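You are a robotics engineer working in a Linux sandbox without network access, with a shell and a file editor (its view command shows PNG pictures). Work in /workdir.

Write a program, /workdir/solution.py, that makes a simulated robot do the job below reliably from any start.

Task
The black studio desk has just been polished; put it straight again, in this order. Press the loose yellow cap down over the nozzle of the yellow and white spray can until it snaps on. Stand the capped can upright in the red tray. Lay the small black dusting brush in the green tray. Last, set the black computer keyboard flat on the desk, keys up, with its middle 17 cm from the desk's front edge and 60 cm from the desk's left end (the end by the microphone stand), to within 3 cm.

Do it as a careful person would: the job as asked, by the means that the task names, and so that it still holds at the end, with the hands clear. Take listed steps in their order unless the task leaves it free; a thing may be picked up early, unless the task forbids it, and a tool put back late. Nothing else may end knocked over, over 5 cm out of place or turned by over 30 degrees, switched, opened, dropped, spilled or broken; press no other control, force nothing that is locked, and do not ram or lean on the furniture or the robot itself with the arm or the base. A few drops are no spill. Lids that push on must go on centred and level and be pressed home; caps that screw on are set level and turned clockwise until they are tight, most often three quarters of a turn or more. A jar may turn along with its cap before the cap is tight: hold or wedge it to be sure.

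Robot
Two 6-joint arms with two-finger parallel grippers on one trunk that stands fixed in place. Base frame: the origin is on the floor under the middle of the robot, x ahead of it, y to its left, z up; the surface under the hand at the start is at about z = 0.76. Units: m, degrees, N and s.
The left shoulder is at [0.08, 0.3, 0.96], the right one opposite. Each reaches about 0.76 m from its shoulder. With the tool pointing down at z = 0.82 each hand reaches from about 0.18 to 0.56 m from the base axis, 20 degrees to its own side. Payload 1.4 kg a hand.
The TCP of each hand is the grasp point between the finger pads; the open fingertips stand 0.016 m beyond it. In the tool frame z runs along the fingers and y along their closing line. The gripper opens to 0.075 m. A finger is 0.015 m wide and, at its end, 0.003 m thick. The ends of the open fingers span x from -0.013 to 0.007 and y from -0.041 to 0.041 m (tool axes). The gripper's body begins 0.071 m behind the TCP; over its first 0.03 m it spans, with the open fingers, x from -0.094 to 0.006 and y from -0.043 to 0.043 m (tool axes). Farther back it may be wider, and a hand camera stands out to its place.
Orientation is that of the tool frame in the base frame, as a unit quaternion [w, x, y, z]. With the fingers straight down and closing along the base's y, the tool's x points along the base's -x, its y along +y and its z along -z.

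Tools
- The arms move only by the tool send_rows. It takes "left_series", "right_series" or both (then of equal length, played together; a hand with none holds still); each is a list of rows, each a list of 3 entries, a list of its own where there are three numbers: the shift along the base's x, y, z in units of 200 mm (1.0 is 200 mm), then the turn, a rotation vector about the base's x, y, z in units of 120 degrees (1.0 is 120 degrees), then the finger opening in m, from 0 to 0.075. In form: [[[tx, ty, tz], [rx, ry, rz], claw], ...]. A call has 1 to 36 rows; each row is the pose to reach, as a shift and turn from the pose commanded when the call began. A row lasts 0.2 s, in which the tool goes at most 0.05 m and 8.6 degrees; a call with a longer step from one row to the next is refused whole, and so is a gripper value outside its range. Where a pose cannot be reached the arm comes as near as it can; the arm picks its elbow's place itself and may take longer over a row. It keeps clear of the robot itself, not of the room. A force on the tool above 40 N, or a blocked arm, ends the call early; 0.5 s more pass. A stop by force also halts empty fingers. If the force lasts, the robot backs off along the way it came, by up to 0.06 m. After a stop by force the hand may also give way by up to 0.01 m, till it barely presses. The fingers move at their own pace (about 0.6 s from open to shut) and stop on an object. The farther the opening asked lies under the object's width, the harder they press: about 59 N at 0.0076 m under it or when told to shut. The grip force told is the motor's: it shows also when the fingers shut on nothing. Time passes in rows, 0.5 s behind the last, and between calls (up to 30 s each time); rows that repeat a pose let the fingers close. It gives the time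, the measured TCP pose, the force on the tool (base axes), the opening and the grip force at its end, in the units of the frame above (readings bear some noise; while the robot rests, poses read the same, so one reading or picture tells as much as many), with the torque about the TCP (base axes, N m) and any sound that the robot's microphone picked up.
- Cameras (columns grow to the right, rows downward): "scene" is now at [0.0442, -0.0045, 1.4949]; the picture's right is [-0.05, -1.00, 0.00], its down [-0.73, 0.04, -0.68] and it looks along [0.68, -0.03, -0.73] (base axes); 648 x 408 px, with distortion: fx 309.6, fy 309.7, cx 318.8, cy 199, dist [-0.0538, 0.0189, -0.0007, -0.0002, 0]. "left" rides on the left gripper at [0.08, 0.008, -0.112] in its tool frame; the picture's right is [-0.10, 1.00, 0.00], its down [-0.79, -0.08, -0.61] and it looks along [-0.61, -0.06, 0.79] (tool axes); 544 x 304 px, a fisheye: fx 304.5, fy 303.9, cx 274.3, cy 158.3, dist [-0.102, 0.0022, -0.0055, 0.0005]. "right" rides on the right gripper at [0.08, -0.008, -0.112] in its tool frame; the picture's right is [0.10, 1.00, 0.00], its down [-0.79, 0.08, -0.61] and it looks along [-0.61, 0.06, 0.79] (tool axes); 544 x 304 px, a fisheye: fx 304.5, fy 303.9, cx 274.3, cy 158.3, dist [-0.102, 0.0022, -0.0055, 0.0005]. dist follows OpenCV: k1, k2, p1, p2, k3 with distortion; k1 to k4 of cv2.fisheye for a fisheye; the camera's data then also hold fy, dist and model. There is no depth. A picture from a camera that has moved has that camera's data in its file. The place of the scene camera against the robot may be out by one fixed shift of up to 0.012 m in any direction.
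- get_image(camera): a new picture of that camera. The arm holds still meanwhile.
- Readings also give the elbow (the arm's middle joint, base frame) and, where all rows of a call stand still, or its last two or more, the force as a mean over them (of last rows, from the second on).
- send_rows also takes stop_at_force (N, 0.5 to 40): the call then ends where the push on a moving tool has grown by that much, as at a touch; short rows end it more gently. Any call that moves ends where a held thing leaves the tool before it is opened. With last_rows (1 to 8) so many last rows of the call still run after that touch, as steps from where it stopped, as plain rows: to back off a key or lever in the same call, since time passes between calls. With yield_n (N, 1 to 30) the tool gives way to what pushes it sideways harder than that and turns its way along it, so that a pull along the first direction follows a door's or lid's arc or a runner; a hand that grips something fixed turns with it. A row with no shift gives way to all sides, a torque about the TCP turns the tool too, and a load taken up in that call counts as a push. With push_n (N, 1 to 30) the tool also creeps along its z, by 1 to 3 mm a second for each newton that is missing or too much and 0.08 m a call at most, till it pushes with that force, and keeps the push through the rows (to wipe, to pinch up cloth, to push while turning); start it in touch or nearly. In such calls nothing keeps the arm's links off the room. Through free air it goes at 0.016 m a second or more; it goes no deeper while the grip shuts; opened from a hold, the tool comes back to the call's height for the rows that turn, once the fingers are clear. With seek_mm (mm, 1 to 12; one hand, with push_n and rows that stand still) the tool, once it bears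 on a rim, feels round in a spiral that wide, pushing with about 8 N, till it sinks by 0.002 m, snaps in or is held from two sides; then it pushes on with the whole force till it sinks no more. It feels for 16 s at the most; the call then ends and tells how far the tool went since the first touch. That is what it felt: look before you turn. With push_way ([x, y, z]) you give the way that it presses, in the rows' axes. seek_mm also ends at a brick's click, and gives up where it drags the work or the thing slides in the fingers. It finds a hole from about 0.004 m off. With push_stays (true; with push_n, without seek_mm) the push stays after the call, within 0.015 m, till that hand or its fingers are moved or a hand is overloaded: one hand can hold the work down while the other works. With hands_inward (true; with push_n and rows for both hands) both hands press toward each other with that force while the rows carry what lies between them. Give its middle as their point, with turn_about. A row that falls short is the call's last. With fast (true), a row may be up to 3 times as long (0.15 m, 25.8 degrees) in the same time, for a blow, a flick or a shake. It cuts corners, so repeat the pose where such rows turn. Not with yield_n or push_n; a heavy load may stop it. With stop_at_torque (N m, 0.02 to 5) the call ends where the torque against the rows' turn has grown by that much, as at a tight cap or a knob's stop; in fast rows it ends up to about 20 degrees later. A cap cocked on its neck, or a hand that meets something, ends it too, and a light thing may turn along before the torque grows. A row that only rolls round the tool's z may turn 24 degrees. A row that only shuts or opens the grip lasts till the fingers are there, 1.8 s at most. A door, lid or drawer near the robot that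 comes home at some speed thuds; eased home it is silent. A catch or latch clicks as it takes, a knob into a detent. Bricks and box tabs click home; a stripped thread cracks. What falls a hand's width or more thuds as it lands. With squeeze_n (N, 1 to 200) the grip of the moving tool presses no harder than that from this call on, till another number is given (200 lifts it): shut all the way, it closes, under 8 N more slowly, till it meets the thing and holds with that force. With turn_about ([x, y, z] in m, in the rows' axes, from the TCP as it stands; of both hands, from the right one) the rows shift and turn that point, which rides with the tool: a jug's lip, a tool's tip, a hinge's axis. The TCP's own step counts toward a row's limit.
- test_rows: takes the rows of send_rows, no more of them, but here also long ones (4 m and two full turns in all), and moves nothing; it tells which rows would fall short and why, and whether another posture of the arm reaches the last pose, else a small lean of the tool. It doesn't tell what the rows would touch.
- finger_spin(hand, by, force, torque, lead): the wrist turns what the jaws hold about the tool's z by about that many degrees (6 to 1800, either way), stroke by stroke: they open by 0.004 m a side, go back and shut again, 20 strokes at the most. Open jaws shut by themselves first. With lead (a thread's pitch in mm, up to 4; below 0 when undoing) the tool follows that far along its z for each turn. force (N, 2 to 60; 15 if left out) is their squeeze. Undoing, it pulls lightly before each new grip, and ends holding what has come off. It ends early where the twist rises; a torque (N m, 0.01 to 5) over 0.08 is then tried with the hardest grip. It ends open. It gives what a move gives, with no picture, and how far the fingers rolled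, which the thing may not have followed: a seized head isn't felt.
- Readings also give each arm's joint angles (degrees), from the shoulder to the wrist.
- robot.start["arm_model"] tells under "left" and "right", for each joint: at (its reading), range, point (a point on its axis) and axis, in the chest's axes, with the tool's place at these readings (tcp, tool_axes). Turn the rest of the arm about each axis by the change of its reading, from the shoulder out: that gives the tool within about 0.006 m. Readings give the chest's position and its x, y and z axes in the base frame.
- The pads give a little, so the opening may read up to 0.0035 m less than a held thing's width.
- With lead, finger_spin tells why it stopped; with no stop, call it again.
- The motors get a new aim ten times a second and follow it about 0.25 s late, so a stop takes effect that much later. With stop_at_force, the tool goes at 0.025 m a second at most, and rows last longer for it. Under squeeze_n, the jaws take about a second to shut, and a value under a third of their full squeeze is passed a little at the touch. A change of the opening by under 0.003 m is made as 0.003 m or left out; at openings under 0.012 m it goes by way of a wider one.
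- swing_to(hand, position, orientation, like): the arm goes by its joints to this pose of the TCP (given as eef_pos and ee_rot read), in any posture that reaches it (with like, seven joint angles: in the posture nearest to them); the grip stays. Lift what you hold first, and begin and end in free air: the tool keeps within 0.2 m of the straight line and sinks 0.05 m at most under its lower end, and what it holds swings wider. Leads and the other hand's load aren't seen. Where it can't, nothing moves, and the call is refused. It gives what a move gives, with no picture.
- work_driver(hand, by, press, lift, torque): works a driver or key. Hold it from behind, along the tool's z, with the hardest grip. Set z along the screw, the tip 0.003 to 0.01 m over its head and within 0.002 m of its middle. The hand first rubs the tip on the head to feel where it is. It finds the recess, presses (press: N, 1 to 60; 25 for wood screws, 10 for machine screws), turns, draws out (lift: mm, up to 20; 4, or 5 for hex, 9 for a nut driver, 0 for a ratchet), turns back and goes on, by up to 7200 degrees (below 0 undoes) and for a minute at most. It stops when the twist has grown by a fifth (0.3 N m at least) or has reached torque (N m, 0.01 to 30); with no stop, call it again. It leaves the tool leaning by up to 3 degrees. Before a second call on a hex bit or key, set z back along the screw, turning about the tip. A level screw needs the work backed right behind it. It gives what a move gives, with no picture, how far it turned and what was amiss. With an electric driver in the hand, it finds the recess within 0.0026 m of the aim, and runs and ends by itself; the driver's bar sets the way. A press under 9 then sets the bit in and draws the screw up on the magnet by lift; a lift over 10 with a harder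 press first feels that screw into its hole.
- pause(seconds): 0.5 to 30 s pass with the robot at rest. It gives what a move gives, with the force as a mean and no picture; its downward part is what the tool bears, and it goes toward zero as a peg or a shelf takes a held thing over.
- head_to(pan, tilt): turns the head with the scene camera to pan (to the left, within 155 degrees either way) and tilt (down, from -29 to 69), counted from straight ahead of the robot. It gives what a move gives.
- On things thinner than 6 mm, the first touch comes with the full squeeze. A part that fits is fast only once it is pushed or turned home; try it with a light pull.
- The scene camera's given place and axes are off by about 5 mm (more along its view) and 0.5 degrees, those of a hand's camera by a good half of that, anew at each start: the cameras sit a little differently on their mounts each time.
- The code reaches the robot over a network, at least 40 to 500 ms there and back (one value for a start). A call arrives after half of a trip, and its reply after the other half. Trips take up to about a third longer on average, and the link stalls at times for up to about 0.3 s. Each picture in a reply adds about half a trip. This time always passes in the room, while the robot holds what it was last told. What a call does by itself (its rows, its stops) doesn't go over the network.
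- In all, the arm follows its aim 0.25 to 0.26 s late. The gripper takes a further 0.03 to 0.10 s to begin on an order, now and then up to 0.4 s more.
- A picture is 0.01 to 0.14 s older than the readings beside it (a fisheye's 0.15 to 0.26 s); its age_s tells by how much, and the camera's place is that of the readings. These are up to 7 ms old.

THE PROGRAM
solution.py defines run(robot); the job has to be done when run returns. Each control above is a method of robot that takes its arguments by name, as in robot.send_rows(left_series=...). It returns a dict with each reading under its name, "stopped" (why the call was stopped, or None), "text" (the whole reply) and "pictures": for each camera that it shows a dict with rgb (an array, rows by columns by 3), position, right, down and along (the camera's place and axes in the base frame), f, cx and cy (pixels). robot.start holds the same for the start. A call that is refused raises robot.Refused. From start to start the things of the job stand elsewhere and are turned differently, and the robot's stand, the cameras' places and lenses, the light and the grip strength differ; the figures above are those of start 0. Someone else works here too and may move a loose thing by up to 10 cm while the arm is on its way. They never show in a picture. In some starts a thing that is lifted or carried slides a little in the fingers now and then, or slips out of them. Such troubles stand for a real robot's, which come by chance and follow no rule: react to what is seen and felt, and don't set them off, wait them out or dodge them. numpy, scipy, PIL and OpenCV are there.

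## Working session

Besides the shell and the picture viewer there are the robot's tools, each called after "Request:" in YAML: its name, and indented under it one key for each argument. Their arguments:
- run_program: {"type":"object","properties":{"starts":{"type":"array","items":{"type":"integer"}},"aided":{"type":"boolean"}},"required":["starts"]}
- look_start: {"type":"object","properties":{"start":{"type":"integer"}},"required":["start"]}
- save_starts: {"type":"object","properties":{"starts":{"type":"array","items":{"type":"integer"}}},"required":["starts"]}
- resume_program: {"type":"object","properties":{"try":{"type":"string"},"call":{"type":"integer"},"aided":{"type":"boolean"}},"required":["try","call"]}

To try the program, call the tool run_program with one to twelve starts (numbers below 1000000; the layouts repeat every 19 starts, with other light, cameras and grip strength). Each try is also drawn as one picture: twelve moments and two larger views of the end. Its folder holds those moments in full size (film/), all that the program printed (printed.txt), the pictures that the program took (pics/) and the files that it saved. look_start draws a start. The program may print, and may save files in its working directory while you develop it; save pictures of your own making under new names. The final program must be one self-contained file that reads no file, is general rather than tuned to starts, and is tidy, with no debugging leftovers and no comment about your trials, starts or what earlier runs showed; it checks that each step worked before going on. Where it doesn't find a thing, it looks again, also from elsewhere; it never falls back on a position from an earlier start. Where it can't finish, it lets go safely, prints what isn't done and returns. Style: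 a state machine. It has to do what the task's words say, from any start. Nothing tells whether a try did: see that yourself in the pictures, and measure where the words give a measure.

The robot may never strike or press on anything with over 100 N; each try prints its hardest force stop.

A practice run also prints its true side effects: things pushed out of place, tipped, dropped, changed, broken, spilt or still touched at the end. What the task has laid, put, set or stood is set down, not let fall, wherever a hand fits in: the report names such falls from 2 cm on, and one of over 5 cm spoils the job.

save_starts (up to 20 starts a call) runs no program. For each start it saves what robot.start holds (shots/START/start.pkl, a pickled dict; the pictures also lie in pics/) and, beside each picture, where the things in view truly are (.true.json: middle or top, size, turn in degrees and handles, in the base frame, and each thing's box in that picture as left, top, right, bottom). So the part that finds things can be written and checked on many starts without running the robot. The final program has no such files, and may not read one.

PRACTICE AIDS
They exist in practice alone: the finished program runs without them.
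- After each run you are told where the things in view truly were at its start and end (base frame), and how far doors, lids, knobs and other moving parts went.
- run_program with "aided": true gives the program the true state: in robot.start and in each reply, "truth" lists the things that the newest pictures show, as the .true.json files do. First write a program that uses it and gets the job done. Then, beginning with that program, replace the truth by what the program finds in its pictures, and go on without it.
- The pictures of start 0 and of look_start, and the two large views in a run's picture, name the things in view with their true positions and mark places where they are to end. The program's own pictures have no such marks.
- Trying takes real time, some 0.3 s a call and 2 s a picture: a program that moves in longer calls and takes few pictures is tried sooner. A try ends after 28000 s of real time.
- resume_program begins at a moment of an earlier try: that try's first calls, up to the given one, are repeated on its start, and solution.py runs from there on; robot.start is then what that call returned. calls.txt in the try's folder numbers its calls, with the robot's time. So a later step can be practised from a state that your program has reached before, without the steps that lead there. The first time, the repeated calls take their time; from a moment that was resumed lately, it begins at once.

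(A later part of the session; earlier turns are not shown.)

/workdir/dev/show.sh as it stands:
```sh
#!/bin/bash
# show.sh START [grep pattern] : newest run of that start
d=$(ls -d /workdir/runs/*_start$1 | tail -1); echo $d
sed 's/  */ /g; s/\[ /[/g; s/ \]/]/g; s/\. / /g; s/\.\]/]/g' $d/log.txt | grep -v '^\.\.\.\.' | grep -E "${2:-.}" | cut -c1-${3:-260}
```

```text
truly, at the start (base frame, m): furniture polish can middle [0.467, -0.065, 0.857], turned 86.0 degrees; reject tray top [0.48, -0.18, 0.763], turned -90.0 degrees; dusting brush middle [0.309, -0.257, 0.777], turned -137.0 degrees; tested tray top [0.43, -0.3, 0.763], turned 0.0 degrees; computer keyboard middle [0.394, 0.339, 0.768], turned -91.0 degrees; studio desk middle [0.66, -0.572, 0.384], turned -90.0 degrees; close bracket key middle [0.402, 0.306, 0.784], slid to -0.0 (shut 0.0, open 0.004); enter key middle [0.383, 0.29, 0.784], slid to -0.0 (shut 0.0, open 0.004); backslash key middle [0.402, 0.283, 0.784], slid to -0.0 (shut 0.0, open 0.004); quote key middle [0.384, 0.32, 0.784], slid to -0.0 (shut 0.0, open 0.004); backspace key middle [0.421, 0.287, 0.784], slid to -0.0 (shut 0.0, open 0.004); open bracket key middle [0.402, 0.325, 0.784], slid to -0.0 (shut 0.0, open 0.004); equals key middle [0.421, 0.315, 0.784], slid to -0.0 (shut 0.0, open 0.004); right shift key middle [0.365, 0.295, 0.784], slid to -0.0 (shut 0.0, open 0.004); semicolon key middle [0.384, 0.339, 0.784], slid to -0.0 (shut 0.0, open 0.004); minus key middle [0.421, 0.334, 0.784], slid to -0.0 (shut 0.0, open 0.004)
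truly, at the end (base frame, m): furniture polish can middle [0.479, -0.18, 0.86], turned 89.0 degrees; reject tray top [0.48, -0.18, 0.763], turned -90.0 degrees; dusting brush middle [0.429, -0.301, 0.78], turned 180.0 degrees; tested tray top [0.43, -0.3, 0.763], turned 0.0 degrees; computer keyboard middle [0.423, 0.249, 0.768], turned -90.0 degrees; studio desk middle [0.66, -0.572, 0.384], turned -90.0 degrees; microfiber cloth middle [0.368, -0.502, 0.763], its own corners [[0.258, -0.409, 0.763], [0.274, -0.606, 0.763], [0.471, -0.591, 0.766], [0.456, -0.395, 0.763]], 100% lying open; metronome weight middle [0.51, -0.575, 0.902], slid to 0.04 (shut 0.0, open 0.075); metronome rod middle [0.51, -0.575, 0.877], turned to 0.0 degrees (shut 0.0, open 22.0); tested tray middle [0.43, -0.3, 0.772], turned 0.0 degrees; lid middle [0.479, -0.18, 0.953], turned -97.0 degrees; metronome middle [0.549, -0.575, 0.86], turned -90.0 degrees; wireless mouse middle [0.57, -0.35, 0.779], turned -90.0 degrees; metronome winding key middle [0.56, -0.646, 0.79], turned to 0.0 degrees (shut 0.0, open 360.0); reject tray middle [0.48, -0.18, 0.772], turned -90.0 degrees; control key middle [0.375, 0.448, 0.784], slid to -0.0 (shut 0.0, open 0.004)
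truly, parts that move: close bracket key slides from 0 (shut) to 4 (open) mm: -0 at the start, -0 to -0 on the way, -0 at the end; enter key slides from 0 (shut) to 4 (open) mm: -0 at the start, -0 to -0 on the way, -0 at the end; backslash key slides from 0 (shut) to 4 (open) mm: -0 at the start, -0 to -0 on the way, -0 at the end; quote key slides from 0 (shut) to 4 (open) mm: -0 at the start, -0 to -0 on the way, -0 at the end; backspace key slides from 0 (shut) to 4 (open) mm: -0 at the start, -0 to -0 on the way, -0 at the end; open bracket key slides from 0 (shut) to 4 (open) mm: -0 at the start, -0 to -0 on the way, -0 at the end; equals key slides from 0 (shut) to 4 (open) mm: -0 at the start, -0 to -0 on the way, -0 at the end; right shift key slides from 0 (shut) to 4 (open) mm: -0 at the start, -0 to -0 on the way, -0 at the end
The desk is put straight.

start 104: the program ran to its end; ended at 443 s after 259 calls; force stops 0; side effects: none; picture: runs/048_start104/film.png
truly, at the start (base frame, m): furniture polish can middle [0.554, -0.055, 0.857], turned 60.0 degrees; reject tray top [0.53, -0.18, 0.763], turned -90.0 degrees; dusting brush middle [0.404, -0.182, 0.777], turned -52.0 degrees; tested tray top [0.48, -0.3, 0.763], turned 0.0 degrees; computer keyboard middle [0.367, 0.354, 0.768], turned -91.0 degrees; studio desk middle [0.71, -0.572, 0.384], turned -90.0 degrees; backspace key middle [0.394, 0.302, 0.784], slid to -0.0 (shut 0.0, open 0.004); f twelve key middle [0.418, 0.293, 0.784], slid to -0.0 (shut 0.0, open 0.004); backslash key middle [0.375, 0.298, 0.784], slid to -0.0 (shut 0.0, open 0.004); f eleven key middle [0.418, 0.311, 0.784], slid to -0.0 (shut 0.0, open 0.004); insert key middle [0.393, 0.269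, 0.784], slid to -0.0 (shut 0.0, open 0.004); close bracket key middle [0.375, 0.321, 0.784], slid to -0.0 (shut 0.0, open 0.004); equals key middle [0.394, 0.33, 0.784], slid to -0.0 (shut 0.0, open 0.004); print key middle [0.418, 0.269, 0.784], slid to -0.0 (shut 0.0, open 0.004); delete key middle [0.374, 0.27, 0.784], slid to -0.0 (shut 0.0, open 0.004); f ten key middle [0.419, 0.33, 0.784], slid to -0.0 (shut 0.0, open 0.004)
truly, at the end (base frame, m): furniture polish can middle [0.53, -0.181, 0.86], turned 62.0 degrees; reject tray top [0.53, -0.18, 0.763], turned -90.0 degrees; dusting brush middle [0.483, -0.301, 0.78], turned 1.0 degrees; tested tray top [0.48, -0.3, 0.763], turned 0.0 degrees; computer keyboard middle [0.476, 0.257, 0.768], turned -88.0 degrees; studio desk middle [0.71, -0.572, 0.384], turned -90.0 degrees; microfiber cloth middle [0.418, -0.502, 0.763], its own corners [[0.308, -0.409, 0.763], [0.324, -0.606, 0.763], [0.521, -0.591, 0.766], [0.506, -0.395, 0.763]], 100% lying open; metronome weight middle [0.56, -0.575, 0.902], slid to 0.04 (shut 0.0, open 0.075); metronome rod middle [0.56, -0.575, 0.877], turned to 0.0 degrees (shut 0.0, open 22.0); tested tray middle [0.48, -0.3, 0.772], turned 0.0 degrees; lid middle [0.53, -0.181, 0.953], turned -97.0 degrees; metronome middle [0.599, -0.575, 0.86], turned -90.0 degrees; wireless mouse middle [0.62, -0.35, 0.779], turned -90.0 degrees; metronome winding key middle [0.61, -0.646, 0.79], turned to 0.0 degrees (shut 0.0, open 360.0); reject tray middle [0.53, -0.18, 0.772], turned -90.0 degrees; control key middle [0.422, 0.454, 0.784], slid to -0.0 (shut 0.0, open 0.004)
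truly, parts that move: backspace key slides from 0 (shut) to 4 (open) mm: -0 at the start, -0 to -0 on the way, -0 at the end; f twelve key slides from 0 (shut) to 4 (open) mm: -0 at the start, -0 to -0 on the way, -0 at the end; backslash key slides from 0 (shut) to 4 (open) mm: -0 at the start, -0 to -0 on the way, -0 at the end; f eleven key slides from 0 (shut) to 4 (open) mm: -0 at the start, -0 to -0 on the way, -0 at the end; insert key slides from 0 (shut) to 4 (open) mm: -0 at the start, -0 to -0 on the way, -0 at the end; close bracket key slides from 0 (shut) to 4 (open) mm: -0 at the start, -0 to -0 on the way, -0 at the end; equals key slides from 0 (shut) to 4 (open) mm: -0 at the start, -0 to -0 on the way, -0 at the end; print key slides from 0 (shut) to 4 (open) mm: -0 at the start, -0 to -0 on the way, -0 at the end
The desk is put straight.

start 105: the program ran to its end; ended at 372 s after 266 calls; force stops 0; side effects: none; picture: runs/048_start105/film.png
truly, at the start (base frame, m): furniture polish can middle [0.433, -0.151, 0.857], turned -131.0 degrees; reject tray top [0.53, -0.18, 0.763], turned -90.0 degrees; dusting brush middle [0.352, -0.282, 0.777], turned -157.0 degrees; tested tray top [0.48, -0.3, 0.763], turned 0.0 degrees; computer keyboard middle [0.355, 0.22, 0.768], turned -91.0 degrees; studio desk middle [0.71, -0.572, 0.384], turned -90.0 degrees; f five key middle [0.408, 0.299, 0.784], slid to -0.0 (shut 0.0, open 0.004); six key middle [0.384, 0.308, 0.784], slid to -0.0 (shut 0.0, open 0.004); seven key middle [0.383, 0.29, 0.784], slid to -0.0 (shut 0.0, open 0.004); f six key middle [0.408, 0.28, 0.784], slid to -0.0 (shut 0.0, open 0.004); f four key middle [0.408, 0.327, 0.784], slid to -0.0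 (shut 0.0, open 0.004); five key middle [0.384, 0.327, 0.784], slid to -0.0 (shut 0.0, open 0.004); y key middle [0.365, 0.299, 0.784], slid to -0.0 (shut 0.0, open 0.004); eight key middle [0.383, 0.271, 0.784], slid to -0.0 (shut 0.0, open 0.004); t key middle [0.365, 0.318, 0.784], slid to -0.0 (shut 0.0, open 0.004); u key middle [0.364, 0.281, 0.784], slid to -0.0 (shut 0.0, open 0.004)
truly, at the end (base frame, m): furniture polish can middle [0.537, -0.182, 0.86], turned -125.0 degrees; reject tray top [0.53, -0.18, 0.763], turned -90.0 degrees; dusting brush middle [0.48, -0.3, 0.78], turned 180.0 degrees; tested tray top [0.48, -0.3, 0.763], turned 0.0 degrees; computer keyboard middle [0.482, 0.249, 0.768], turned -88.0 degrees; studio desk middle [0.71, -0.572, 0.384], turned -90.0 degrees; microfiber cloth middle [0.418, -0.502, 0.763], its own corners [[0.308, -0.409, 0.763], [0.324, -0.606, 0.763], [0.521, -0.591, 0.766], [0.506, -0.395, 0.763]], 100% lying open; metronome weight middle [0.56, -0.575, 0.902], slid to 0.04 (shut 0.0, open 0.075); metronome rod middle [0.56, -0.575, 0.877], turned to 0.0 degrees (shut 0.0, open 22.0); tested tray middle [0.48, -0.3, 0.772], turned 0.0 degrees; lid middle [0.537, -0.182, 0.953], turned -122.0 degrees; metronome middle [0.599, -0.575, 0.86], turned -90.0 degrees; wireless mouse middle [0.62, -0.35, 0.779], turned -90.0 degrees; reject tray middle [0.53, -0.18, 0.772], turned -90.0 degrees; metronome winding key middle [0.61, -0.646, 0.79], turned to 0.0 degrees (shut 0.0, open 360.0); control key middle [0.428, 0.446, 0.784], slid to -0.0 (shut 0.0, open 0.004)
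truly, parts that move: f five key slides from 0 (shut) to 4 (open) mm: -0 at the start, -0 to -0 on the way, -0 at the end; six key slides from 0 (shut) to 4 (open) mm: -0 at the start, -0 to -0 on the way, -0 at the end; seven key slides from 0 (shut) to 4 (open) mm: -0 at the start, -0 to -0 on the way, -0 at the end; f six key slides from 0 (shut) to 4 (open) mm: -0 at the start, -0 to -0 on the way, -0 at the end; f four key slides from 0 (shut) to 4 (open) mm: -0 at the start, -0 to -0 on the way, -0 at the end; five key slides from 0 (shut) to 4 (open) mm: -0 at the start, -0 to -0 on the way, -0 at the end; y key slides from 0 (shut) to 4 (open) mm: -0 at the start, -0 to -0 on the way, -0 at the end; eight key slides from 0 (shut) to 4 (open) mm: -0 at the start, -0 to -0 on the way, -0 at the end
The desk is put straight.

start 106: the program ran to its end; ended at 337 s after 253 calls; force stops 0; side effects: none; picture: runs/048_start106/film.png
truly, at the start (base frame, m): furniture polish can middle [0.492, -0.075, 0.857], turned -122.0 degrees; reject tray top [0.53, -0.23, 0.763], turned -90.0 degrees; dusting brush middle [0.379, -0.218, 0.777], turned 117.0 degrees; tested tray top [0.48, -0.35, 0.763], turned 0.0 degrees; computer keyboard middle [0.392, 0.298, 0.768], turned -91.0 degrees; studio desk middle [0.71, -0.622, 0.384], turned -90.0 degrees; p key middle [0.401, 0.303, 0.784], slid to -0.0 (shut 0.0, open 0.004); semicolon key middle [0.382, 0.298, 0.784], slid to -0.0 (shut 0.0, open 0.004); open bracket key middle [0.4, 0.284, 0.784], slid to -0.0 (shut 0.0, open 0.004); o key middle [0.401, 0.321, 0.784], slid to -0.0 (shut 0.0, open 0.004); l key middle [0.382, 0.317, 0.784], slid to -0.0 (shut 0.0, open 0.004); minus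 key middle [0.419, 0.293, 0.784], slid to -0.0 (shut 0.0, open 0.004); zero key middle [0.419, 0.312, 0.784], slid to -0.0 (shut 0.0, open 0.004); quote key middle [0.382, 0.279, 0.784], slid to -0.0 (shut 0.0, open 0.004); period key middle [0.363, 0.308, 0.784], slid to -0.0 (shut 0.0, open 0.004); equals key middle [0.419, 0.274, 0.784], slid to -0.0 (shut 0.0, open 0.004)
truly, at the end (base frame, m): furniture polish can middle [0.53, -0.231, 0.86], turned -127.0 degrees; reject tray top [0.53, -0.23, 0.763], turned -90.0 degrees; dusting brush middle [0.474, -0.351, 0.78], turned 179.0 degrees; tested tray top [0.48, -0.35, 0.763], turned 0.0 degrees; computer keyboard middle [0.467, 0.207, 0.768], turned -90.0 degrees; studio desk middle [0.71, -0.622, 0.384], turned -90.0 degrees; microfiber cloth middle [0.418, -0.552, 0.763], its own corners [[0.308, -0.459, 0.763], [0.324, -0.656, 0.763], [0.521, -0.641, 0.766], [0.506, -0.445, 0.763]], 100% lying open; tested tray middle [0.48, -0.35, 0.772], turned 0.0 degrees; lid middle [0.53, -0.231, 0.953], turned -98.0 degrees; metronome rod middle [0.56, -0.625, 0.877], turned to 0.0 degrees (shut 0.0, open 22.0); metronome middle [0.599, -0.625, 0.86], turned -90.0 degrees; wireless mouse middle [0.62, -0.4, 0.779], turned -90.0 degrees; reject tray middle [0.53, -0.23, 0.772], turned -90.0 degrees; charging plug middle [0.599, -0.253, 0.763], turned -100.0 degrees
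truly, parts that move: p key slides from 0 (shut) to 4 (open) mm: -0 at the start, -0 to -0 on the way, -0 at the end; semicolon key slides from 0 (shut) to 4 (open) mm: -0 at the start, -0 to -0 on the way, -0 at the end; open bracket key slides from 0 (shut) to 4 (open) mm: -0 at the start, -0 to -0 on the way, -0 at the end; o key slides from 0 (shut) to 4 (open) mm: -0 at the start, -0 to -0 on the way, -0 at the end; l key slides from 0 (shut) to 4 (open) mm: -0 at the start, -0 to -0 on the way, -0 at the end; minus key slides from 0 (shut) to 4 (open) mm: -0 at the start, -0 to -0 on the way, -0 at the end; zero key slides from 0 (shut) to 4 (open) mm: -0 at the start, -0 to -0 on the way, -0 at the end; quote key slides from 0 (shut) to 4 (open) mm: -0 at the start, -0 to -0 on the way, -0 at the end
The desk is put straight.

start 107: the program ran to its end; ended at 457 s after 283 calls; force stops 0; side effects: none; picture: runs/048_start107/film.png
truly, at the start (base frame, m): furniture polish can middle [0.503, 0.024, 0.857], turned -138.0 degrees; reject tray top [0.53, -0.13, 0.763], turned -90.0 degrees; dusting brush middle [0.382, -0.099, 0.777], turned -132.0 degrees; tested tray top [0.48, -0.25, 0.763], turned 0.0 degrees; computer keyboard middle [0.369, 0.373, 0.768], turned -91.0 degrees; studio desk middle [0.71, -0.522, 0.384], turned -90.0 degrees; insert key middle [0.395, 0.288, 0.784], slid to -0.0 (shut 0.0, open 0.004); backspace key middle [0.396, 0.321, 0.784], slid to -0.0 (shut 0.0, open 0.004); delete key middle [0.376, 0.289, 0.784], slid to -0.0 (shut 0.0, open 0.004); backslash key middle [0.377, 0.317, 0.784], slid to -0.0 (shut 0.0, open 0.004); f twelve key middle [0.42, 0.312, 0.784], slid to -0.0 (shut 0.0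, open 0.004); print key middle [0.42, 0.288, 0.784], slid to -0.0 (shut 0.0, open 0.004); home key middle [0.395, 0.27, 0.784], slid to -0.0 (shut 0.0, open 0.004); end key middle [0.376, 0.27, 0.784], slid to -0.0 (shut 0.0, open 0.004); f eleven key middle [0.42, 0.33, 0.784], slid to -0.0 (shut 0.0, open 0.004); scroll key middle [0.42, 0.269, 0.784], slid to -0.0 (shut 0.0, open 0.004)
truly, at the end (base frame, m): furniture polish can middle [0.536, -0.13, 0.86], turned -136.0 degrees; reject tray top [0.53, -0.13, 0.763], turned -90.0 degrees; dusting brush middle [0.482, -0.25, 0.78], turned -179.0 degrees; tested tray top [0.48, -0.25, 0.763], turned 0.0 degrees; computer keyboard middle [0.472, 0.299, 0.768], turned -89.0 degrees; studio desk middle [0.71, -0.522, 0.384], turned -90.0 degrees; microfiber cloth middle [0.418, -0.452, 0.763], its own corners [[0.308, -0.359, 0.763], [0.324, -0.556, 0.763], [0.521, -0.541, 0.766], [0.506, -0.345, 0.763]], 100% lying open; metronome weight middle [0.56, -0.525, 0.902], slid to 0.04 (shut 0.0, open 0.075); metronome rod middle [0.56, -0.525, 0.877], turned to 0.0 degrees (shut 0.0, open 22.0); metronome middle [0.599, -0.525, 0.86], turned -90.0 degrees; tested tray middle [0.48, -0.25, 0.772], turned 0.0 degrees; metronome winding key middle [0.61, -0.596, 0.79], turned to 0.0 degrees (shut 0.0, open 360.0); lid middle [0.536, -0.13, 0.953], turned -109.0 degrees; wireless mouse middle [0.62, -0.3, 0.779], turned -90.0 degrees; control key middle [0.421, 0.496, 0.784], slid to -0.0 (shut 0.0, open 0.004); system key middle [0.421, 0.473, 0.784], slid to -0.0 (shut 0.0, open 0.004)
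truly, parts that move: insert key slides from 0 (shut) to 4 (open) mm: -0 at the start, -0 to -0 on the way, -0 at the end; backspace key slides from 0 (shut) to 4 (open) mm: -0 at the start, -0 to -0 on the way, -0 at the end; delete key slides from 0 (shut) to 4 (open) mm: -0 at the start, -0 to -0 on the way, -0 at the end; backslash key slides from 0 (shut) to 4 (open) mm: -0 at the start, -0 to -0 on the way, -0 at the end; f twelve key slides from 0 (shut) to 4 (open) mm: -0 at the start, -0 to -0 on the way, -0 at the end; print key slides from 0 (shut) to 4 (open) mm: -0 at the start, -0 to -0 on the way, -0 at the end; home key slides from 0 (shut) to 4 (open) mm: -0 at the start, -0 to -0 on the way, -0 at the end; end key slides from 0 (shut) to 4 (open) mm: -0 at the start, -0 to -0 on the way, -0 at the end
The desk is put straight.

start 108: the program ran to its end; ended at 265 s after 222 calls; force stops 0; side effects: none; picture: runs/048_start108/film.png
truly, at the start (base frame, m): furniture polish can middle [0.514, -0.046, 0.857], turned 69.0 degrees; reject tray top [0.53, -0.23, 0.763], turned -90.0 degrees; dusting brush middle [0.334, -0.192, 0.777], turned 89.0 degrees; tested tray top [0.48, -0.35, 0.763], turned 0.0 degrees; computer keyboard middle [0.379, 0.208, 0.768], turned -91.0 degrees; studio desk middle [0.71, -0.622, 0.384], turned -90.0 degrees; t key middle [0.389, 0.306, 0.784], slid to -0.0 (shut 0.0, open 0.004); six key middle [0.408, 0.296, 0.784], slid to -0.0 (shut 0.0, open 0.004); y key middle [0.389, 0.287, 0.784], slid to -0.0 (shut 0.0, open 0.004); five key middle [0.408, 0.315, 0.784], slid to -0.0 (shut 0.0, open 0.004); r key middle [0.389, 0.325, 0.784], slid to -0.0 (shut 0.0, open 0.004); seven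 key middle [0.407, 0.278, 0.784], slid to -0.0 (shut 0.0, open 0.004); g key middle [0.37, 0.302, 0.784], slid to -0.0 (shut 0.0, open 0.004); f key middle [0.37, 0.32, 0.784], slid to -0.0 (shut 0.0, open 0.004); h key middle [0.37, 0.283, 0.784], slid to -0.0 (shut 0.0, open 0.004); four key middle [0.408, 0.334, 0.784], slid to -0.0 (shut 0.0, open 0.004)
truly, at the end (base frame, m): furniture polish can middle [0.536, -0.232, 0.86], turned 63.0 degrees; reject tray top [0.53, -0.23, 0.763], turned -90.0 degrees; dusting brush middle [0.482, -0.348, 0.78], turned 2.0 degrees; tested tray top [0.48, -0.35, 0.763], turned 0.0 degrees; computer keyboard middle [0.469, 0.204, 0.768], turned -90.0 degrees; studio desk middle [0.71, -0.622, 0.384], turned -90.0 degrees; microfiber cloth middle [0.418, -0.552, 0.763], its own corners [[0.308, -0.459, 0.763], [0.324, -0.656, 0.763], [0.521, -0.641, 0.766], [0.506, -0.445, 0.763]], 100% lying open; lid middle [0.536, -0.232, 0.953], turned -99.0 degrees; tested tray middle [0.48, -0.35, 0.772], turned 0.0 degrees; metronome weight middle [0.56, -0.625, 0.902], slid to 0.04 (shut 0.0, open 0.075); metronome rod middle [0.56, -0.625, 0.877], turned to 0.0 degrees (shut 0.0, open 22.0); metronome middle [0.599, -0.625, 0.86], turned -90.0 degrees; wireless mouse middle [0.62, -0.4, 0.779], turned -90.0 degrees; reject tray middle [0.53, -0.23, 0.772], turned -90.0 degrees; charging plug middle [0.599, -0.253, 0.763], turned -100.0 degrees; control key middle [0.421, 0.402, 0.784], slid to -0.0 (shut 0.0, open 0.004)
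truly, parts that move: t key slides from 0 (shut) to 4 (open) mm: -0 at the start, -0 to -0 on the way, -0 at the end; six key slides from 0 (shut) to 4 (open) mm: -0 at the start, -0 to -0 on the way, -0 at the end; y key slides from 0 (shut) to 4 (open) mm: -0 at the start, -0 to -0 on the way, -0 at the end; five key slides from 0 (shut) to 4 (open) mm: -0 at the start, -0 to -0 on the way, -0 at the end; r key slides from 0 (shut) to 4 (open) mm: -0 at the start, -0 to -0 on the way, -0 at the end; seven key slides from 0 (shut) to 4 (open) mm: -0 at the start, -0 to -0 on the way, -0 at the end; g key slides from 0 (shut) to 4 (open) mm: -0 at the start, -0 to -0 on the way, -0 at the end; f key slides from 0 (shut) to 4 (open) mm: -0 at the start, -0 to -0 on the way, -0 at the end
The desk is put straight.

start 109: the program ran to its end; ended at 333 s after 252 calls; force stops 0; side effects: none; picture: runs/048_start109/film.png
truly, at the start (base frame, m): furniture polish can middle [0.493, -0.048, 0.857], turned 85.0 degrees; reject tray top [0.53, -0.18, 0.763], turned -90.0 degrees; dusting brush middle [0.339, -0.297, 0.777], turned 37.0 degrees; tested tray top [0.48, -0.3, 0.763], turned 0.0 degrees; computer keyboard middle [0.368, 0.332, 0.768], turned -91.0 degrees; studio desk middle [0.71, -0.572, 0.384], turned -90.0 degrees; equals key middle [0.395, 0.308, 0.784], slid to -0.0 (shut 0.0, open 0.004); close bracket key middle [0.376, 0.299, 0.784], slid to -0.0 (shut 0.0, open 0.004); backspace key middle [0.395, 0.28, 0.784], slid to -0.0 (shut 0.0, open 0.004); f ten key middle [0.42, 0.308, 0.784], slid to -0.0 (shut 0.0, open 0.004); minus key middle [0.395, 0.327, 0.784], slid to -0.0 (shut 0.0, open 0.004); open bracket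 key middle [0.376, 0.318, 0.784], slid to -0.0 (shut 0.0, open 0.004); f eleven key middle [0.419, 0.289, 0.784], slid to -0.0 (shut 0.0, open 0.004); f nine key middle [0.42, 0.327, 0.784], slid to -0.0 (shut 0.0, open 0.004); backslash key middle [0.376, 0.276, 0.784], slid to -0.0 (shut 0.0, open 0.004); p key middle [0.377, 0.337, 0.784], slid to -0.0 (shut 0.0, open 0.004)
truly, at the end (base frame, m): furniture polish can middle [0.529, -0.181, 0.86], turned 86.0 degrees; reject tray top [0.53, -0.18, 0.763], turned -90.0 degrees; dusting brush middle [0.481, -0.298, 0.78], turned 0.0 degrees; tested tray top [0.48, -0.3, 0.763], turned 0.0 degrees; computer keyboard middle [0.468, 0.257, 0.768], turned -89.0 degrees; studio desk middle [0.71, -0.572, 0.384], turned -90.0 degrees; microfiber cloth middle [0.418, -0.502, 0.763], its own corners [[0.308, -0.409, 0.763], [0.324, -0.606, 0.763], [0.521, -0.591, 0.766], [0.506, -0.395, 0.763]], 100% lying open; metronome weight middle [0.56, -0.575, 0.902], slid to 0.04 (shut 0.0, open 0.075); metronome rod middle [0.56, -0.575, 0.877], turned to 0.0 degrees (shut 0.0, open 22.0); tested tray middle [0.48, -0.3, 0.772], turned 0.0 degrees; lid middle [0.529, -0.181, 0.953], turned -94.0 degrees; metronome middle [0.599, -0.575, 0.86], turned -90.0 degrees; wireless mouse middle [0.62, -0.35, 0.779], turned -90.0 degrees; metronome winding key middle [0.61, -0.646, 0.79], turned to 0.0 degrees (shut 0.0, open 360.0); reject tray middle [0.53, -0.18, 0.772], turned -90.0 degrees; control key middle [0.416, 0.454, 0.784], slid to -0.0 (shut 0.0, open 0.004)
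truly, parts that move: equals key slides from 0 (shut) to 4 (open) mm: -0 at the start, -0 to -0 on the way, -0 at the end; close bracket key slides from 0 (shut) to 4 (open) mm: -0 at the start, -0 to -0 on the way, -0 at the end; backspace key slides from 0 (shut) to 4 (open) mm: -0 at the start, -0 to -0 on the way, -0 at the end; f ten key slides from 0 (shut) to 4 (open) mm: -0 at the start, -0 to -0 on the way, -0 at the end; minus key slides from 0 (shut) to 4 (open) mm: -0 at the start, -0 to -0 on the way, -0 at the end; open bracket key slides from 0 (shut) to 4 (open) mm: -0 at the start, -0 to -0 on the way, -0 at the end; f eleven key slides from 0 (shut) to 4 (open) mm: -0 at the start, -0 to -0 on the way, -0 at the end; f nine key slides from 0 (shut) to 4 (open) mm: -0 at the start, -0 to -0 on the way, -0 at the end
The desk is put straight.

start 110: the program ran to its end; ended at 322 s after 251 calls; force stops 0; side effects: none; picture: runs/048_start110/film.png
truly, at the start (base frame, m): furniture polish can middle [0.494, -0.065, 0.857], turned 35.0 degrees; reject tray top [0.48, -0.18, 0.763], turned -90.0 degrees; dusting brush middle [0.297, -0.229, 0.777], turned 37.0 degrees; tested tray top [0.43, -0.3, 0.763], turned 0.0 degrees; computer keyboard middle [0.365, 0.353, 0.768], turned -91.0 degrees; studio desk middle [0.66, -0.572, 0.384], turned -90.0 degrees; backspace key middle [0.392, 0.301, 0.784], slid to -0.0 (shut 0.0, open 0.004); f eleven key middle [0.416, 0.31, 0.784], slid to -0.0 (shut 0.0, open 0.004); f twelve key middle [0.416, 0.292, 0.784], slid to -0.0 (shut 0.0, open 0.004); backslash key middle [0.373, 0.297, 0.784], slid to -0.0 (shut 0.0, open 0.004); equals key middle [0.392, 0.329, 0.784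], slid to -0.0 (shut 0.0, open 0.004); close bracket key middle [0.373, 0.32, 0.784], slid to -0.0 (shut 0.0, open 0.004); f ten key middle [0.417, 0.329, 0.784], slid to -0.0 (shut 0.0, open 0.004); insert key middle [0.391, 0.268, 0.784], slid to -0.0 (shut 0.0, open 0.004); print key middle [0.416, 0.268, 0.784], slid to -0.0 (shut 0.0, open 0.004); open bracket key middle [0.373, 0.339, 0.784], slid to -0.0 (shut 0.0, open 0.004)
truly, at the end (base frame, m): furniture polish can middle [0.485, -0.181, 0.86], turned 39.0 degrees; reject tray top [0.48, -0.18, 0.763], turned -90.0 degrees; dusting brush middle [0.432, -0.301, 0.78], turned 0.0 degrees; tested tray top [0.43, -0.3, 0.763], turned 0.0 degrees; computer keyboard middle [0.416, 0.259, 0.768], turned -94.0 degrees; studio desk middle [0.66, -0.572, 0.384], turned -90.0 degrees; metronome weight middle [0.51, -0.575, 0.902], slid to 0.04 (shut 0.0, open 0.075); microfiber cloth middle [0.368, -0.502, 0.763], its own corners [[0.258, -0.409, 0.763], [0.274, -0.606, 0.763], [0.471, -0.591, 0.766], [0.456, -0.395, 0.763]], 100% lying open; metronome rod middle [0.51, -0.575, 0.877], turned to 0.0 degrees (shut 0.0, open 22.0); tested tray middle [0.43, -0.3, 0.772], turned 0.0 degrees; metronome middle [0.549, -0.575, 0.86], turned -90.0 degrees; lid middle [0.485, -0.181, 0.953], turned -99.0 degrees; wireless mouse middle [0.57, -0.35, 0.779], turned -90.0 degrees; metronome winding key middle [0.56, -0.646, 0.79], turned to 0.0 degrees (shut 0.0, open 360.0); reject tray middle [0.48, -0.18, 0.772], turned -90.0 degrees; control key middle [0.381, 0.46, 0.784], slid to -0.0 (shut 0.0, open 0.004)
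truly, parts that move: backspace key slides from 0 (shut) to 4 (open) mm: -0 at the start, -0 to -0 on the way, -0 at the end; f eleven key slides from 0 (shut) to 4 (open) mm: -0 at the start, -0 to -0 on the way, -0 at the end; f twelve key slides from 0 (shut) to 4 (open) mm: -0 at the start, -0 to -0 on the way, -0 at the end; backslash key slides from 0 (shut) to 4 (open) mm: -0 at the start, -0 to -0 on the way, -0 at the end; equals key slides from 0 (shut) to 4 (open) mm: -0 at the start, -0 to -0 on the way, -0 at the end; close bracket key slides from 0 (shut) to 4 (open) mm: -0 at the start, -0 to -0 on the way, -0 at the end; f ten key slides from 0 (shut) to 4 (open) mm: -0 at the start, -0 to -0 on the way, -0 at the end; insert key slides from 0 (shut) to 4 (open) mm: -0 at the start, -0 to -0 on the way, -0 at the end
The desk is put straight.

start 111: the program ran to its end; ended at 361 s after 267 calls; force stops 0; side effects: none; picture: runs/048_start111/film.png
truly, at the start (base frame, m): furniture polish can middle [0.456, 0.004, 0.857], turned 148.0 degrees; reject tray top [0.48, -0.13, 0.763], turned -90.0 degrees; dusting brush middle [0.368, -0.14, 0.777], turned -173.0 degrees; tested tray top [0.43, -0.25, 0.763], turned 0.0 degrees; computer keyboard middle [0.352, 0.474, 0.768], turned -91.0 degrees; studio desk middle [0.66, -0.522, 0.384], turned -90.0 degrees; keypad slash key middle [0.377, 0.31, 0.784], slid to -0.0 (shut 0.0, open 0.004); keypad star key middle [0.377, 0.291, 0.784], slid to -0.0 (shut 0.0, open 0.004); num key middle [0.377, 0.329, 0.784], slid to -0.0 (shut 0.0, open 0.004); keypad minus key middle [0.376, 0.273, 0.784], slid to -0.0 (shut 0.0, open 0.004); keypad eight key middle [0.358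, 0.31, 0.784], slid to -0.0 (shut 0.0, open 0.004); keypad nine key middle [0.358, 0.292, 0.784], slid to -0.0 (shut 0.0, open 0.004); keypad seven key middle [0.359, 0.329, 0.784], slid to -0.0 (shut 0.0, open 0.004); pause key middle [0.402, 0.352, 0.784], slid to -0.0 (shut 0.0, open 0.004); page up key middle [0.378, 0.352, 0.784], slid to -0.0 (shut 0.0, open 0.004); keypad plus key middle [0.348, 0.273, 0.784], slid to -0.0 (shut 0.0, open 0.004)
truly, at the end (base frame, m): furniture polish can middle [0.483, -0.13, 0.86], turned 148.0 degrees; reject tray top [0.48, -0.13, 0.763], turned -90.0 degrees; dusting brush middle [0.432, -0.251, 0.78], turned 179.0 degrees; tested tray top [0.43, -0.25, 0.763], turned 0.0 degrees; computer keyboard middle [0.418, 0.316, 0.768], turned -94.0 degrees; studio desk middle [0.66, -0.522, 0.384], turned -90.0 degrees; metronome weight middle [0.51, -0.525, 0.902], slid to 0.04 (shut 0.0, open 0.075); metronome rod middle [0.51, -0.525, 0.877], turned to 0.0 degrees (shut 0.0, open 22.0); microfiber cloth middle [0.368, -0.452, 0.763], its own corners [[0.258, -0.359, 0.763], [0.274, -0.556, 0.763], [0.471, -0.541, 0.766], [0.456, -0.345, 0.763]], 100% lying open; metronome middle [0.549, -0.525, 0.86], turned -90.0 degrees; tested tray middle [0.43, -0.25, 0.772], turned 0.0 degrees; metronome winding key middle [0.56, -0.596, 0.79], turned to 0.0 degrees (shut 0.0, open 360.0); lid middle [0.483, -0.13, 0.953], turned -100.0 degrees; wireless mouse middle [0.57, -0.3, 0.779], turned -90.0 degrees; control key middle [0.384, 0.518, 0.784], slid to -0.0 (shut 0.0, open 0.004); system key middle [0.382, 0.495, 0.784], slid to -0.0 (shut 0.0, open 0.004)
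truly, parts that move: keypad slash key slides from 0 (shut) to 4 (open) mm: -0 at the start, -0 to -0 on the way, -0 at the end; keypad star key slides from 0 (shut) to 4 (open) mm: -0 at the start, -0 to -0 on the way, -0 at the end; num key slides from 0 (shut) to 4 (open) mm: -0 at the start, -0 to -0 on the way, -0 at the end; keypad minus key slides from 0 (shut) to 4 (open) mm: -0 at the start, -0 to -0 on the way, -0 at the end; keypad eight key slides from 0 (shut) to 4 (open) mm: -0 at the start, -0 to -0 on the way, -0 at the end; keypad nine key slides from 0 (shut) to 4 (open) mm: -0 at the start, -0 to -0 on the way, -0 at the end; keypad seven key slides from 0 (shut) to 4 (open) mm: -0 at the start, -0 to -0 on the way, -0 at the end; pause key slides from 0 (shut) to 4 (open) mm: -0 at the start, -0 to -0 on the way, -0 at the end
take_brush: the brush is not where it should be
The desk is put straight.
```

```bash
cd /workdir/dev && ls && ./show.sh 100 | head -80
```

```text
bak33
bak34
bak35
bak39
bak45
bak46
bak48
base.py
bl.py
brush_looks.pkl
build.sh
e1.py
e10.py
e2.py
e3.py
e4.py
e5.py
e6.py
e7.py
e8.py
e9.py
e_tmp.py
ed.py
held_looks.pkl
lib.py
mont.py
mv.py
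old_p7c.py
old_p8.py
old_p8b.py
old_p8c.py
p1_geom.py
p2_vision.py
p3_shapes.py
p4_find.py
p5_body.py
p6_room.py
p7_arm.py
p8_job.py
rp.py
rp_lib.py
show.sh
sm.sh
t1.py
t10.py
t100.py
t101.py
t102.py
t103.py
t104.py
t105.py
t106.py
t107.py
t108.py
t109.py
t11.py
t110.py
t111.py
t112.py
t113.py
t12.py
t13.py
t14.py
t15.py
t16.py
t17.py
t18.py
t19.py
t2.py
t20.py
t21.py
t22.py
t23.py
t24.py
t3.py
t30.py
t31.py
t32.py
t33.py
t34.py
t35.py
t36.py
t37.py
t4.py
t40.py
t41.py
t42.py
t43.py
t44.py
t45.py
t46.py
t47.py
t48.py
t49.py
t5.py
t50.py
t51.py
t52.py
t53.py
t54.py
t55.py
t56.py
t57.py
t58.py
t59.py
t6.py
t60.py
t61.py
t62.py
t63.py
t64.py
t65.py
t66.py
t67.py
t68.py
t69.py
t7.py
t70.py
t71.py
t72.py
t73.py
t74.py
t75.py
t76.py
t77.py
t78.py
t79.py
t8.py
t80.py
t81.py
t82.py
t83.py
t84.py
t85.py
t86.py
t87.py
t88.py
t89.py
t9.py
t90.py
t91.py
t92.py
t93.py
t94.py
t95.py
t96.py
t97.py
t98.py
t99.py
tray_looks.pkl
x_arm.py
x_cap.py
x_dbg.py
x_kb.py
x_log.py
x_roll.py
x_slide.py
x_tmp.py
/workdir/runs/048_start100
 1 r [359 -302 958] miss [0.8 1.5 1.7 0.1 -0.5 0] w75.0
 2 l [360 299 958] miss [0.1 0.5 2 -0.1 0 0.3] w75.0
== survey 3 t 3.5
 4 r [319 -450 999] miss [0.4 -0.3 1.3 0.1 -0 -0.2] w75.0
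 6 l [59 558 1001] miss [1.2 1.5 -1.4 -0.1 -0.1 -0.5] w75.0
 13 r [305 -168 1024] miss [1.9 -0.9 -3.5 -0.8 -0.1 0.3] w75.0
 L 15 err [-0 -3.3 7.5 1.4 4.2 -2.9] can [487 -63 760] 1.0/1.0 cap [348 -47 760] 1.0/1.0 red [479 -176 760] 1.0/0.9 gre [429 -296 760] 0.8/1.0 bru [329 -137 760] 1.0/0.5 
 S {'keyboard': (396, 416, -1), 'desk': (243, 853, 0), 'can': (487, -63, 170), 'cap': (348, -47, 165), 'red tray': (479, -176, -89), 'green tray': (429, -296, 0), 'brush': (329, -137, -29)} off [0.0164 -0.1631] spare -0.0951 -0.1599
== take_cap 16 t 24.0
== fetch_can 16 t 24.0
 18 r [451 -84 953] miss [-0.8 1.2 -1 0.5 0.5 0.3] w75.0
 L 20 err [6.9 -4.3 11.7 1.5 4.9 -2.9] can [486 -62 760] 1.0/1.0 cap [348 -47 760] 1.0/0.0 red [479 -176 760] 1.0/0.0 gre [428 -296 760] 1.0/0.0 bru [330 -138 760] 1.0/0.0 
 21 r [453 -81 947] miss [-0.3 -0.7 1.5 0 -0.2 -0.2] w75.0
 22 r [468 -72 925] miss [1.3 -0.1 0 -0.1 -0 -0.1] w75.0
 L 24 err [7.8 -4.1 11.5 1.4 4.6 -2.8] can [486 -62 760] 1.0/1.0 cap [349 -47 760] 1.0/0.0 red [479 -176 760] 1.0/0.0 gre [428 -295 760] 1.0/0.0 bru [330 -138 760] 1.0/0.0 
 25 r [486 -62 902] miss [-0 -0.1 -0.4 -0.1 -0.1 -0.1] w75.0
 L 27 err [7.9 -3.3 11.5 1.4 4.5 -2.8] can [486 -62 760] 1.0/1.0 cap [348 -46 760] 1.0/0.0 red [479 -177 760] 1.0/0.0 gre [428 -295 760] 1.0/0.0 bru [330 -138 760] 1.0/0.0 
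 29 r [480 -64 912] miss [5.5 2.7 14.9 1.2 -2.4 -0.1] w56.4
 L 31 err [6.6 -1.8 9.4 1.3 4.9 -2.7] can [471 -69 772] 1.0/1.0 tilt 3.7 cap [349 -47 760] 1.0/0.0 red [479 -177 760] 1.0/0.0 gre [428 -295 760] 1.0/0.0 bru [330 -138 760] 1.0/0.0 inhand [93.8 -0.6 107.8]
 slide 0.8 can True
== put_down 32 t 44.4
 33 r [323 -246 942] miss [-0.1 -0.5 -4.6 0 0.6 0.3] w56.4
 L 35 err [6.5 1.5 14 1 4.4 -2.6] can [327 -243 796] 1.0/1.0 tilt 0.7 cap [349 -47 760] 1.0/1.0 red [480 -177 760] 0.9/1.0 gre [428 -296 760] 1.0/1.0 bru [329 -138 760] 1.0/1.0 inhand [94.4 -0.6 107.5]
 36 r [324 -246 936] miss [-1.4 -0.5 -2.7 0 0.2 0.2] w56.4
 37 r [322 -247 927] miss [1.2 0.4 1.1 0 0.1 -0.1] w56.4
 38 r [322 -247 921] miss [0.8 0.3 3 0.2 -0.6 -0] w56.4
 39 r [323 -247 919] miss [-0.1 0.1 -0.1 0.1 -0 0.1] w56.4
 40 r [323 -247 914] miss [0.1 0.2 0.6 -0.1 -0.1 -0] w56.4
 41 r [323 -247 909] miss [0.2 0.2 0.7 -0.1 -0.1 -0] w56.4
 42 r [323 -247 904] miss [-0 0.1 0.9 -0 0 0] w56.4
 43 r [325 -247 903] miss [-1.8 0.2 -2 -0.2 0.7 0] F [-0 -0 -3] w56.4
 44 r [326 -246 904] miss [-1.5 -0.4 -0.9 -0 0.4 0] w56.4
 46 r [299 -252 946] miss [-6.9 -1.4 -5.4 -0.3 2.5 0.2] w75.0
== survey 47 t 68.0
!! survey: no clear way to the side
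== back_off 47 t 68.0
== survey 47 t 68.0
!! survey: no clear way to the side
== back_off 47 t 68.0
== survey 47 t 68.0
!! survey: no clear way to the side
== back_off 47 t 68.0
== survey 47 t 68.0
!! survey: no clear way to the side
== back_off 47 t 68.0
== survey 47 t 68.0
!! survey: no clear way to the side
== back_off 47 t 68.0
== survey 47 t 68.0
!! survey: no clear way to the side
== back_off 47 t 68.0
== survey 47 t 68.0
!! survey: no clear way to the side
== back_off 47 t 68.0
== survey 47 t 68.0
!! survey: no clear way to the side
== back_off 47 t 68.0
== survey 47 t 68.0
!! survey: no clear way to the side
== back_off 47 t 68.0
== survey 47 t 68.0
!! survey: no clear way to the side
== back_off 47 t 68.0
== survey 47 t 68.0
!! survey: no clear way to the side
== back_off 47 t 68.0
== survey 47 t 68.0
!! survey: no clear way to the side
== back_off 47 t 68.0
== survey 47 t 68.0
!! survey: no clear way to the side
== back_off 47 t 68.0
== survey 47 t 68.0
!! survey: no clear way to the side
== back_off 47 t 68.0
== survey 47 t 68.0
!! survey: no clear way to the side
== back_off 47 t 68.0
== survey 47 t 68.0
```

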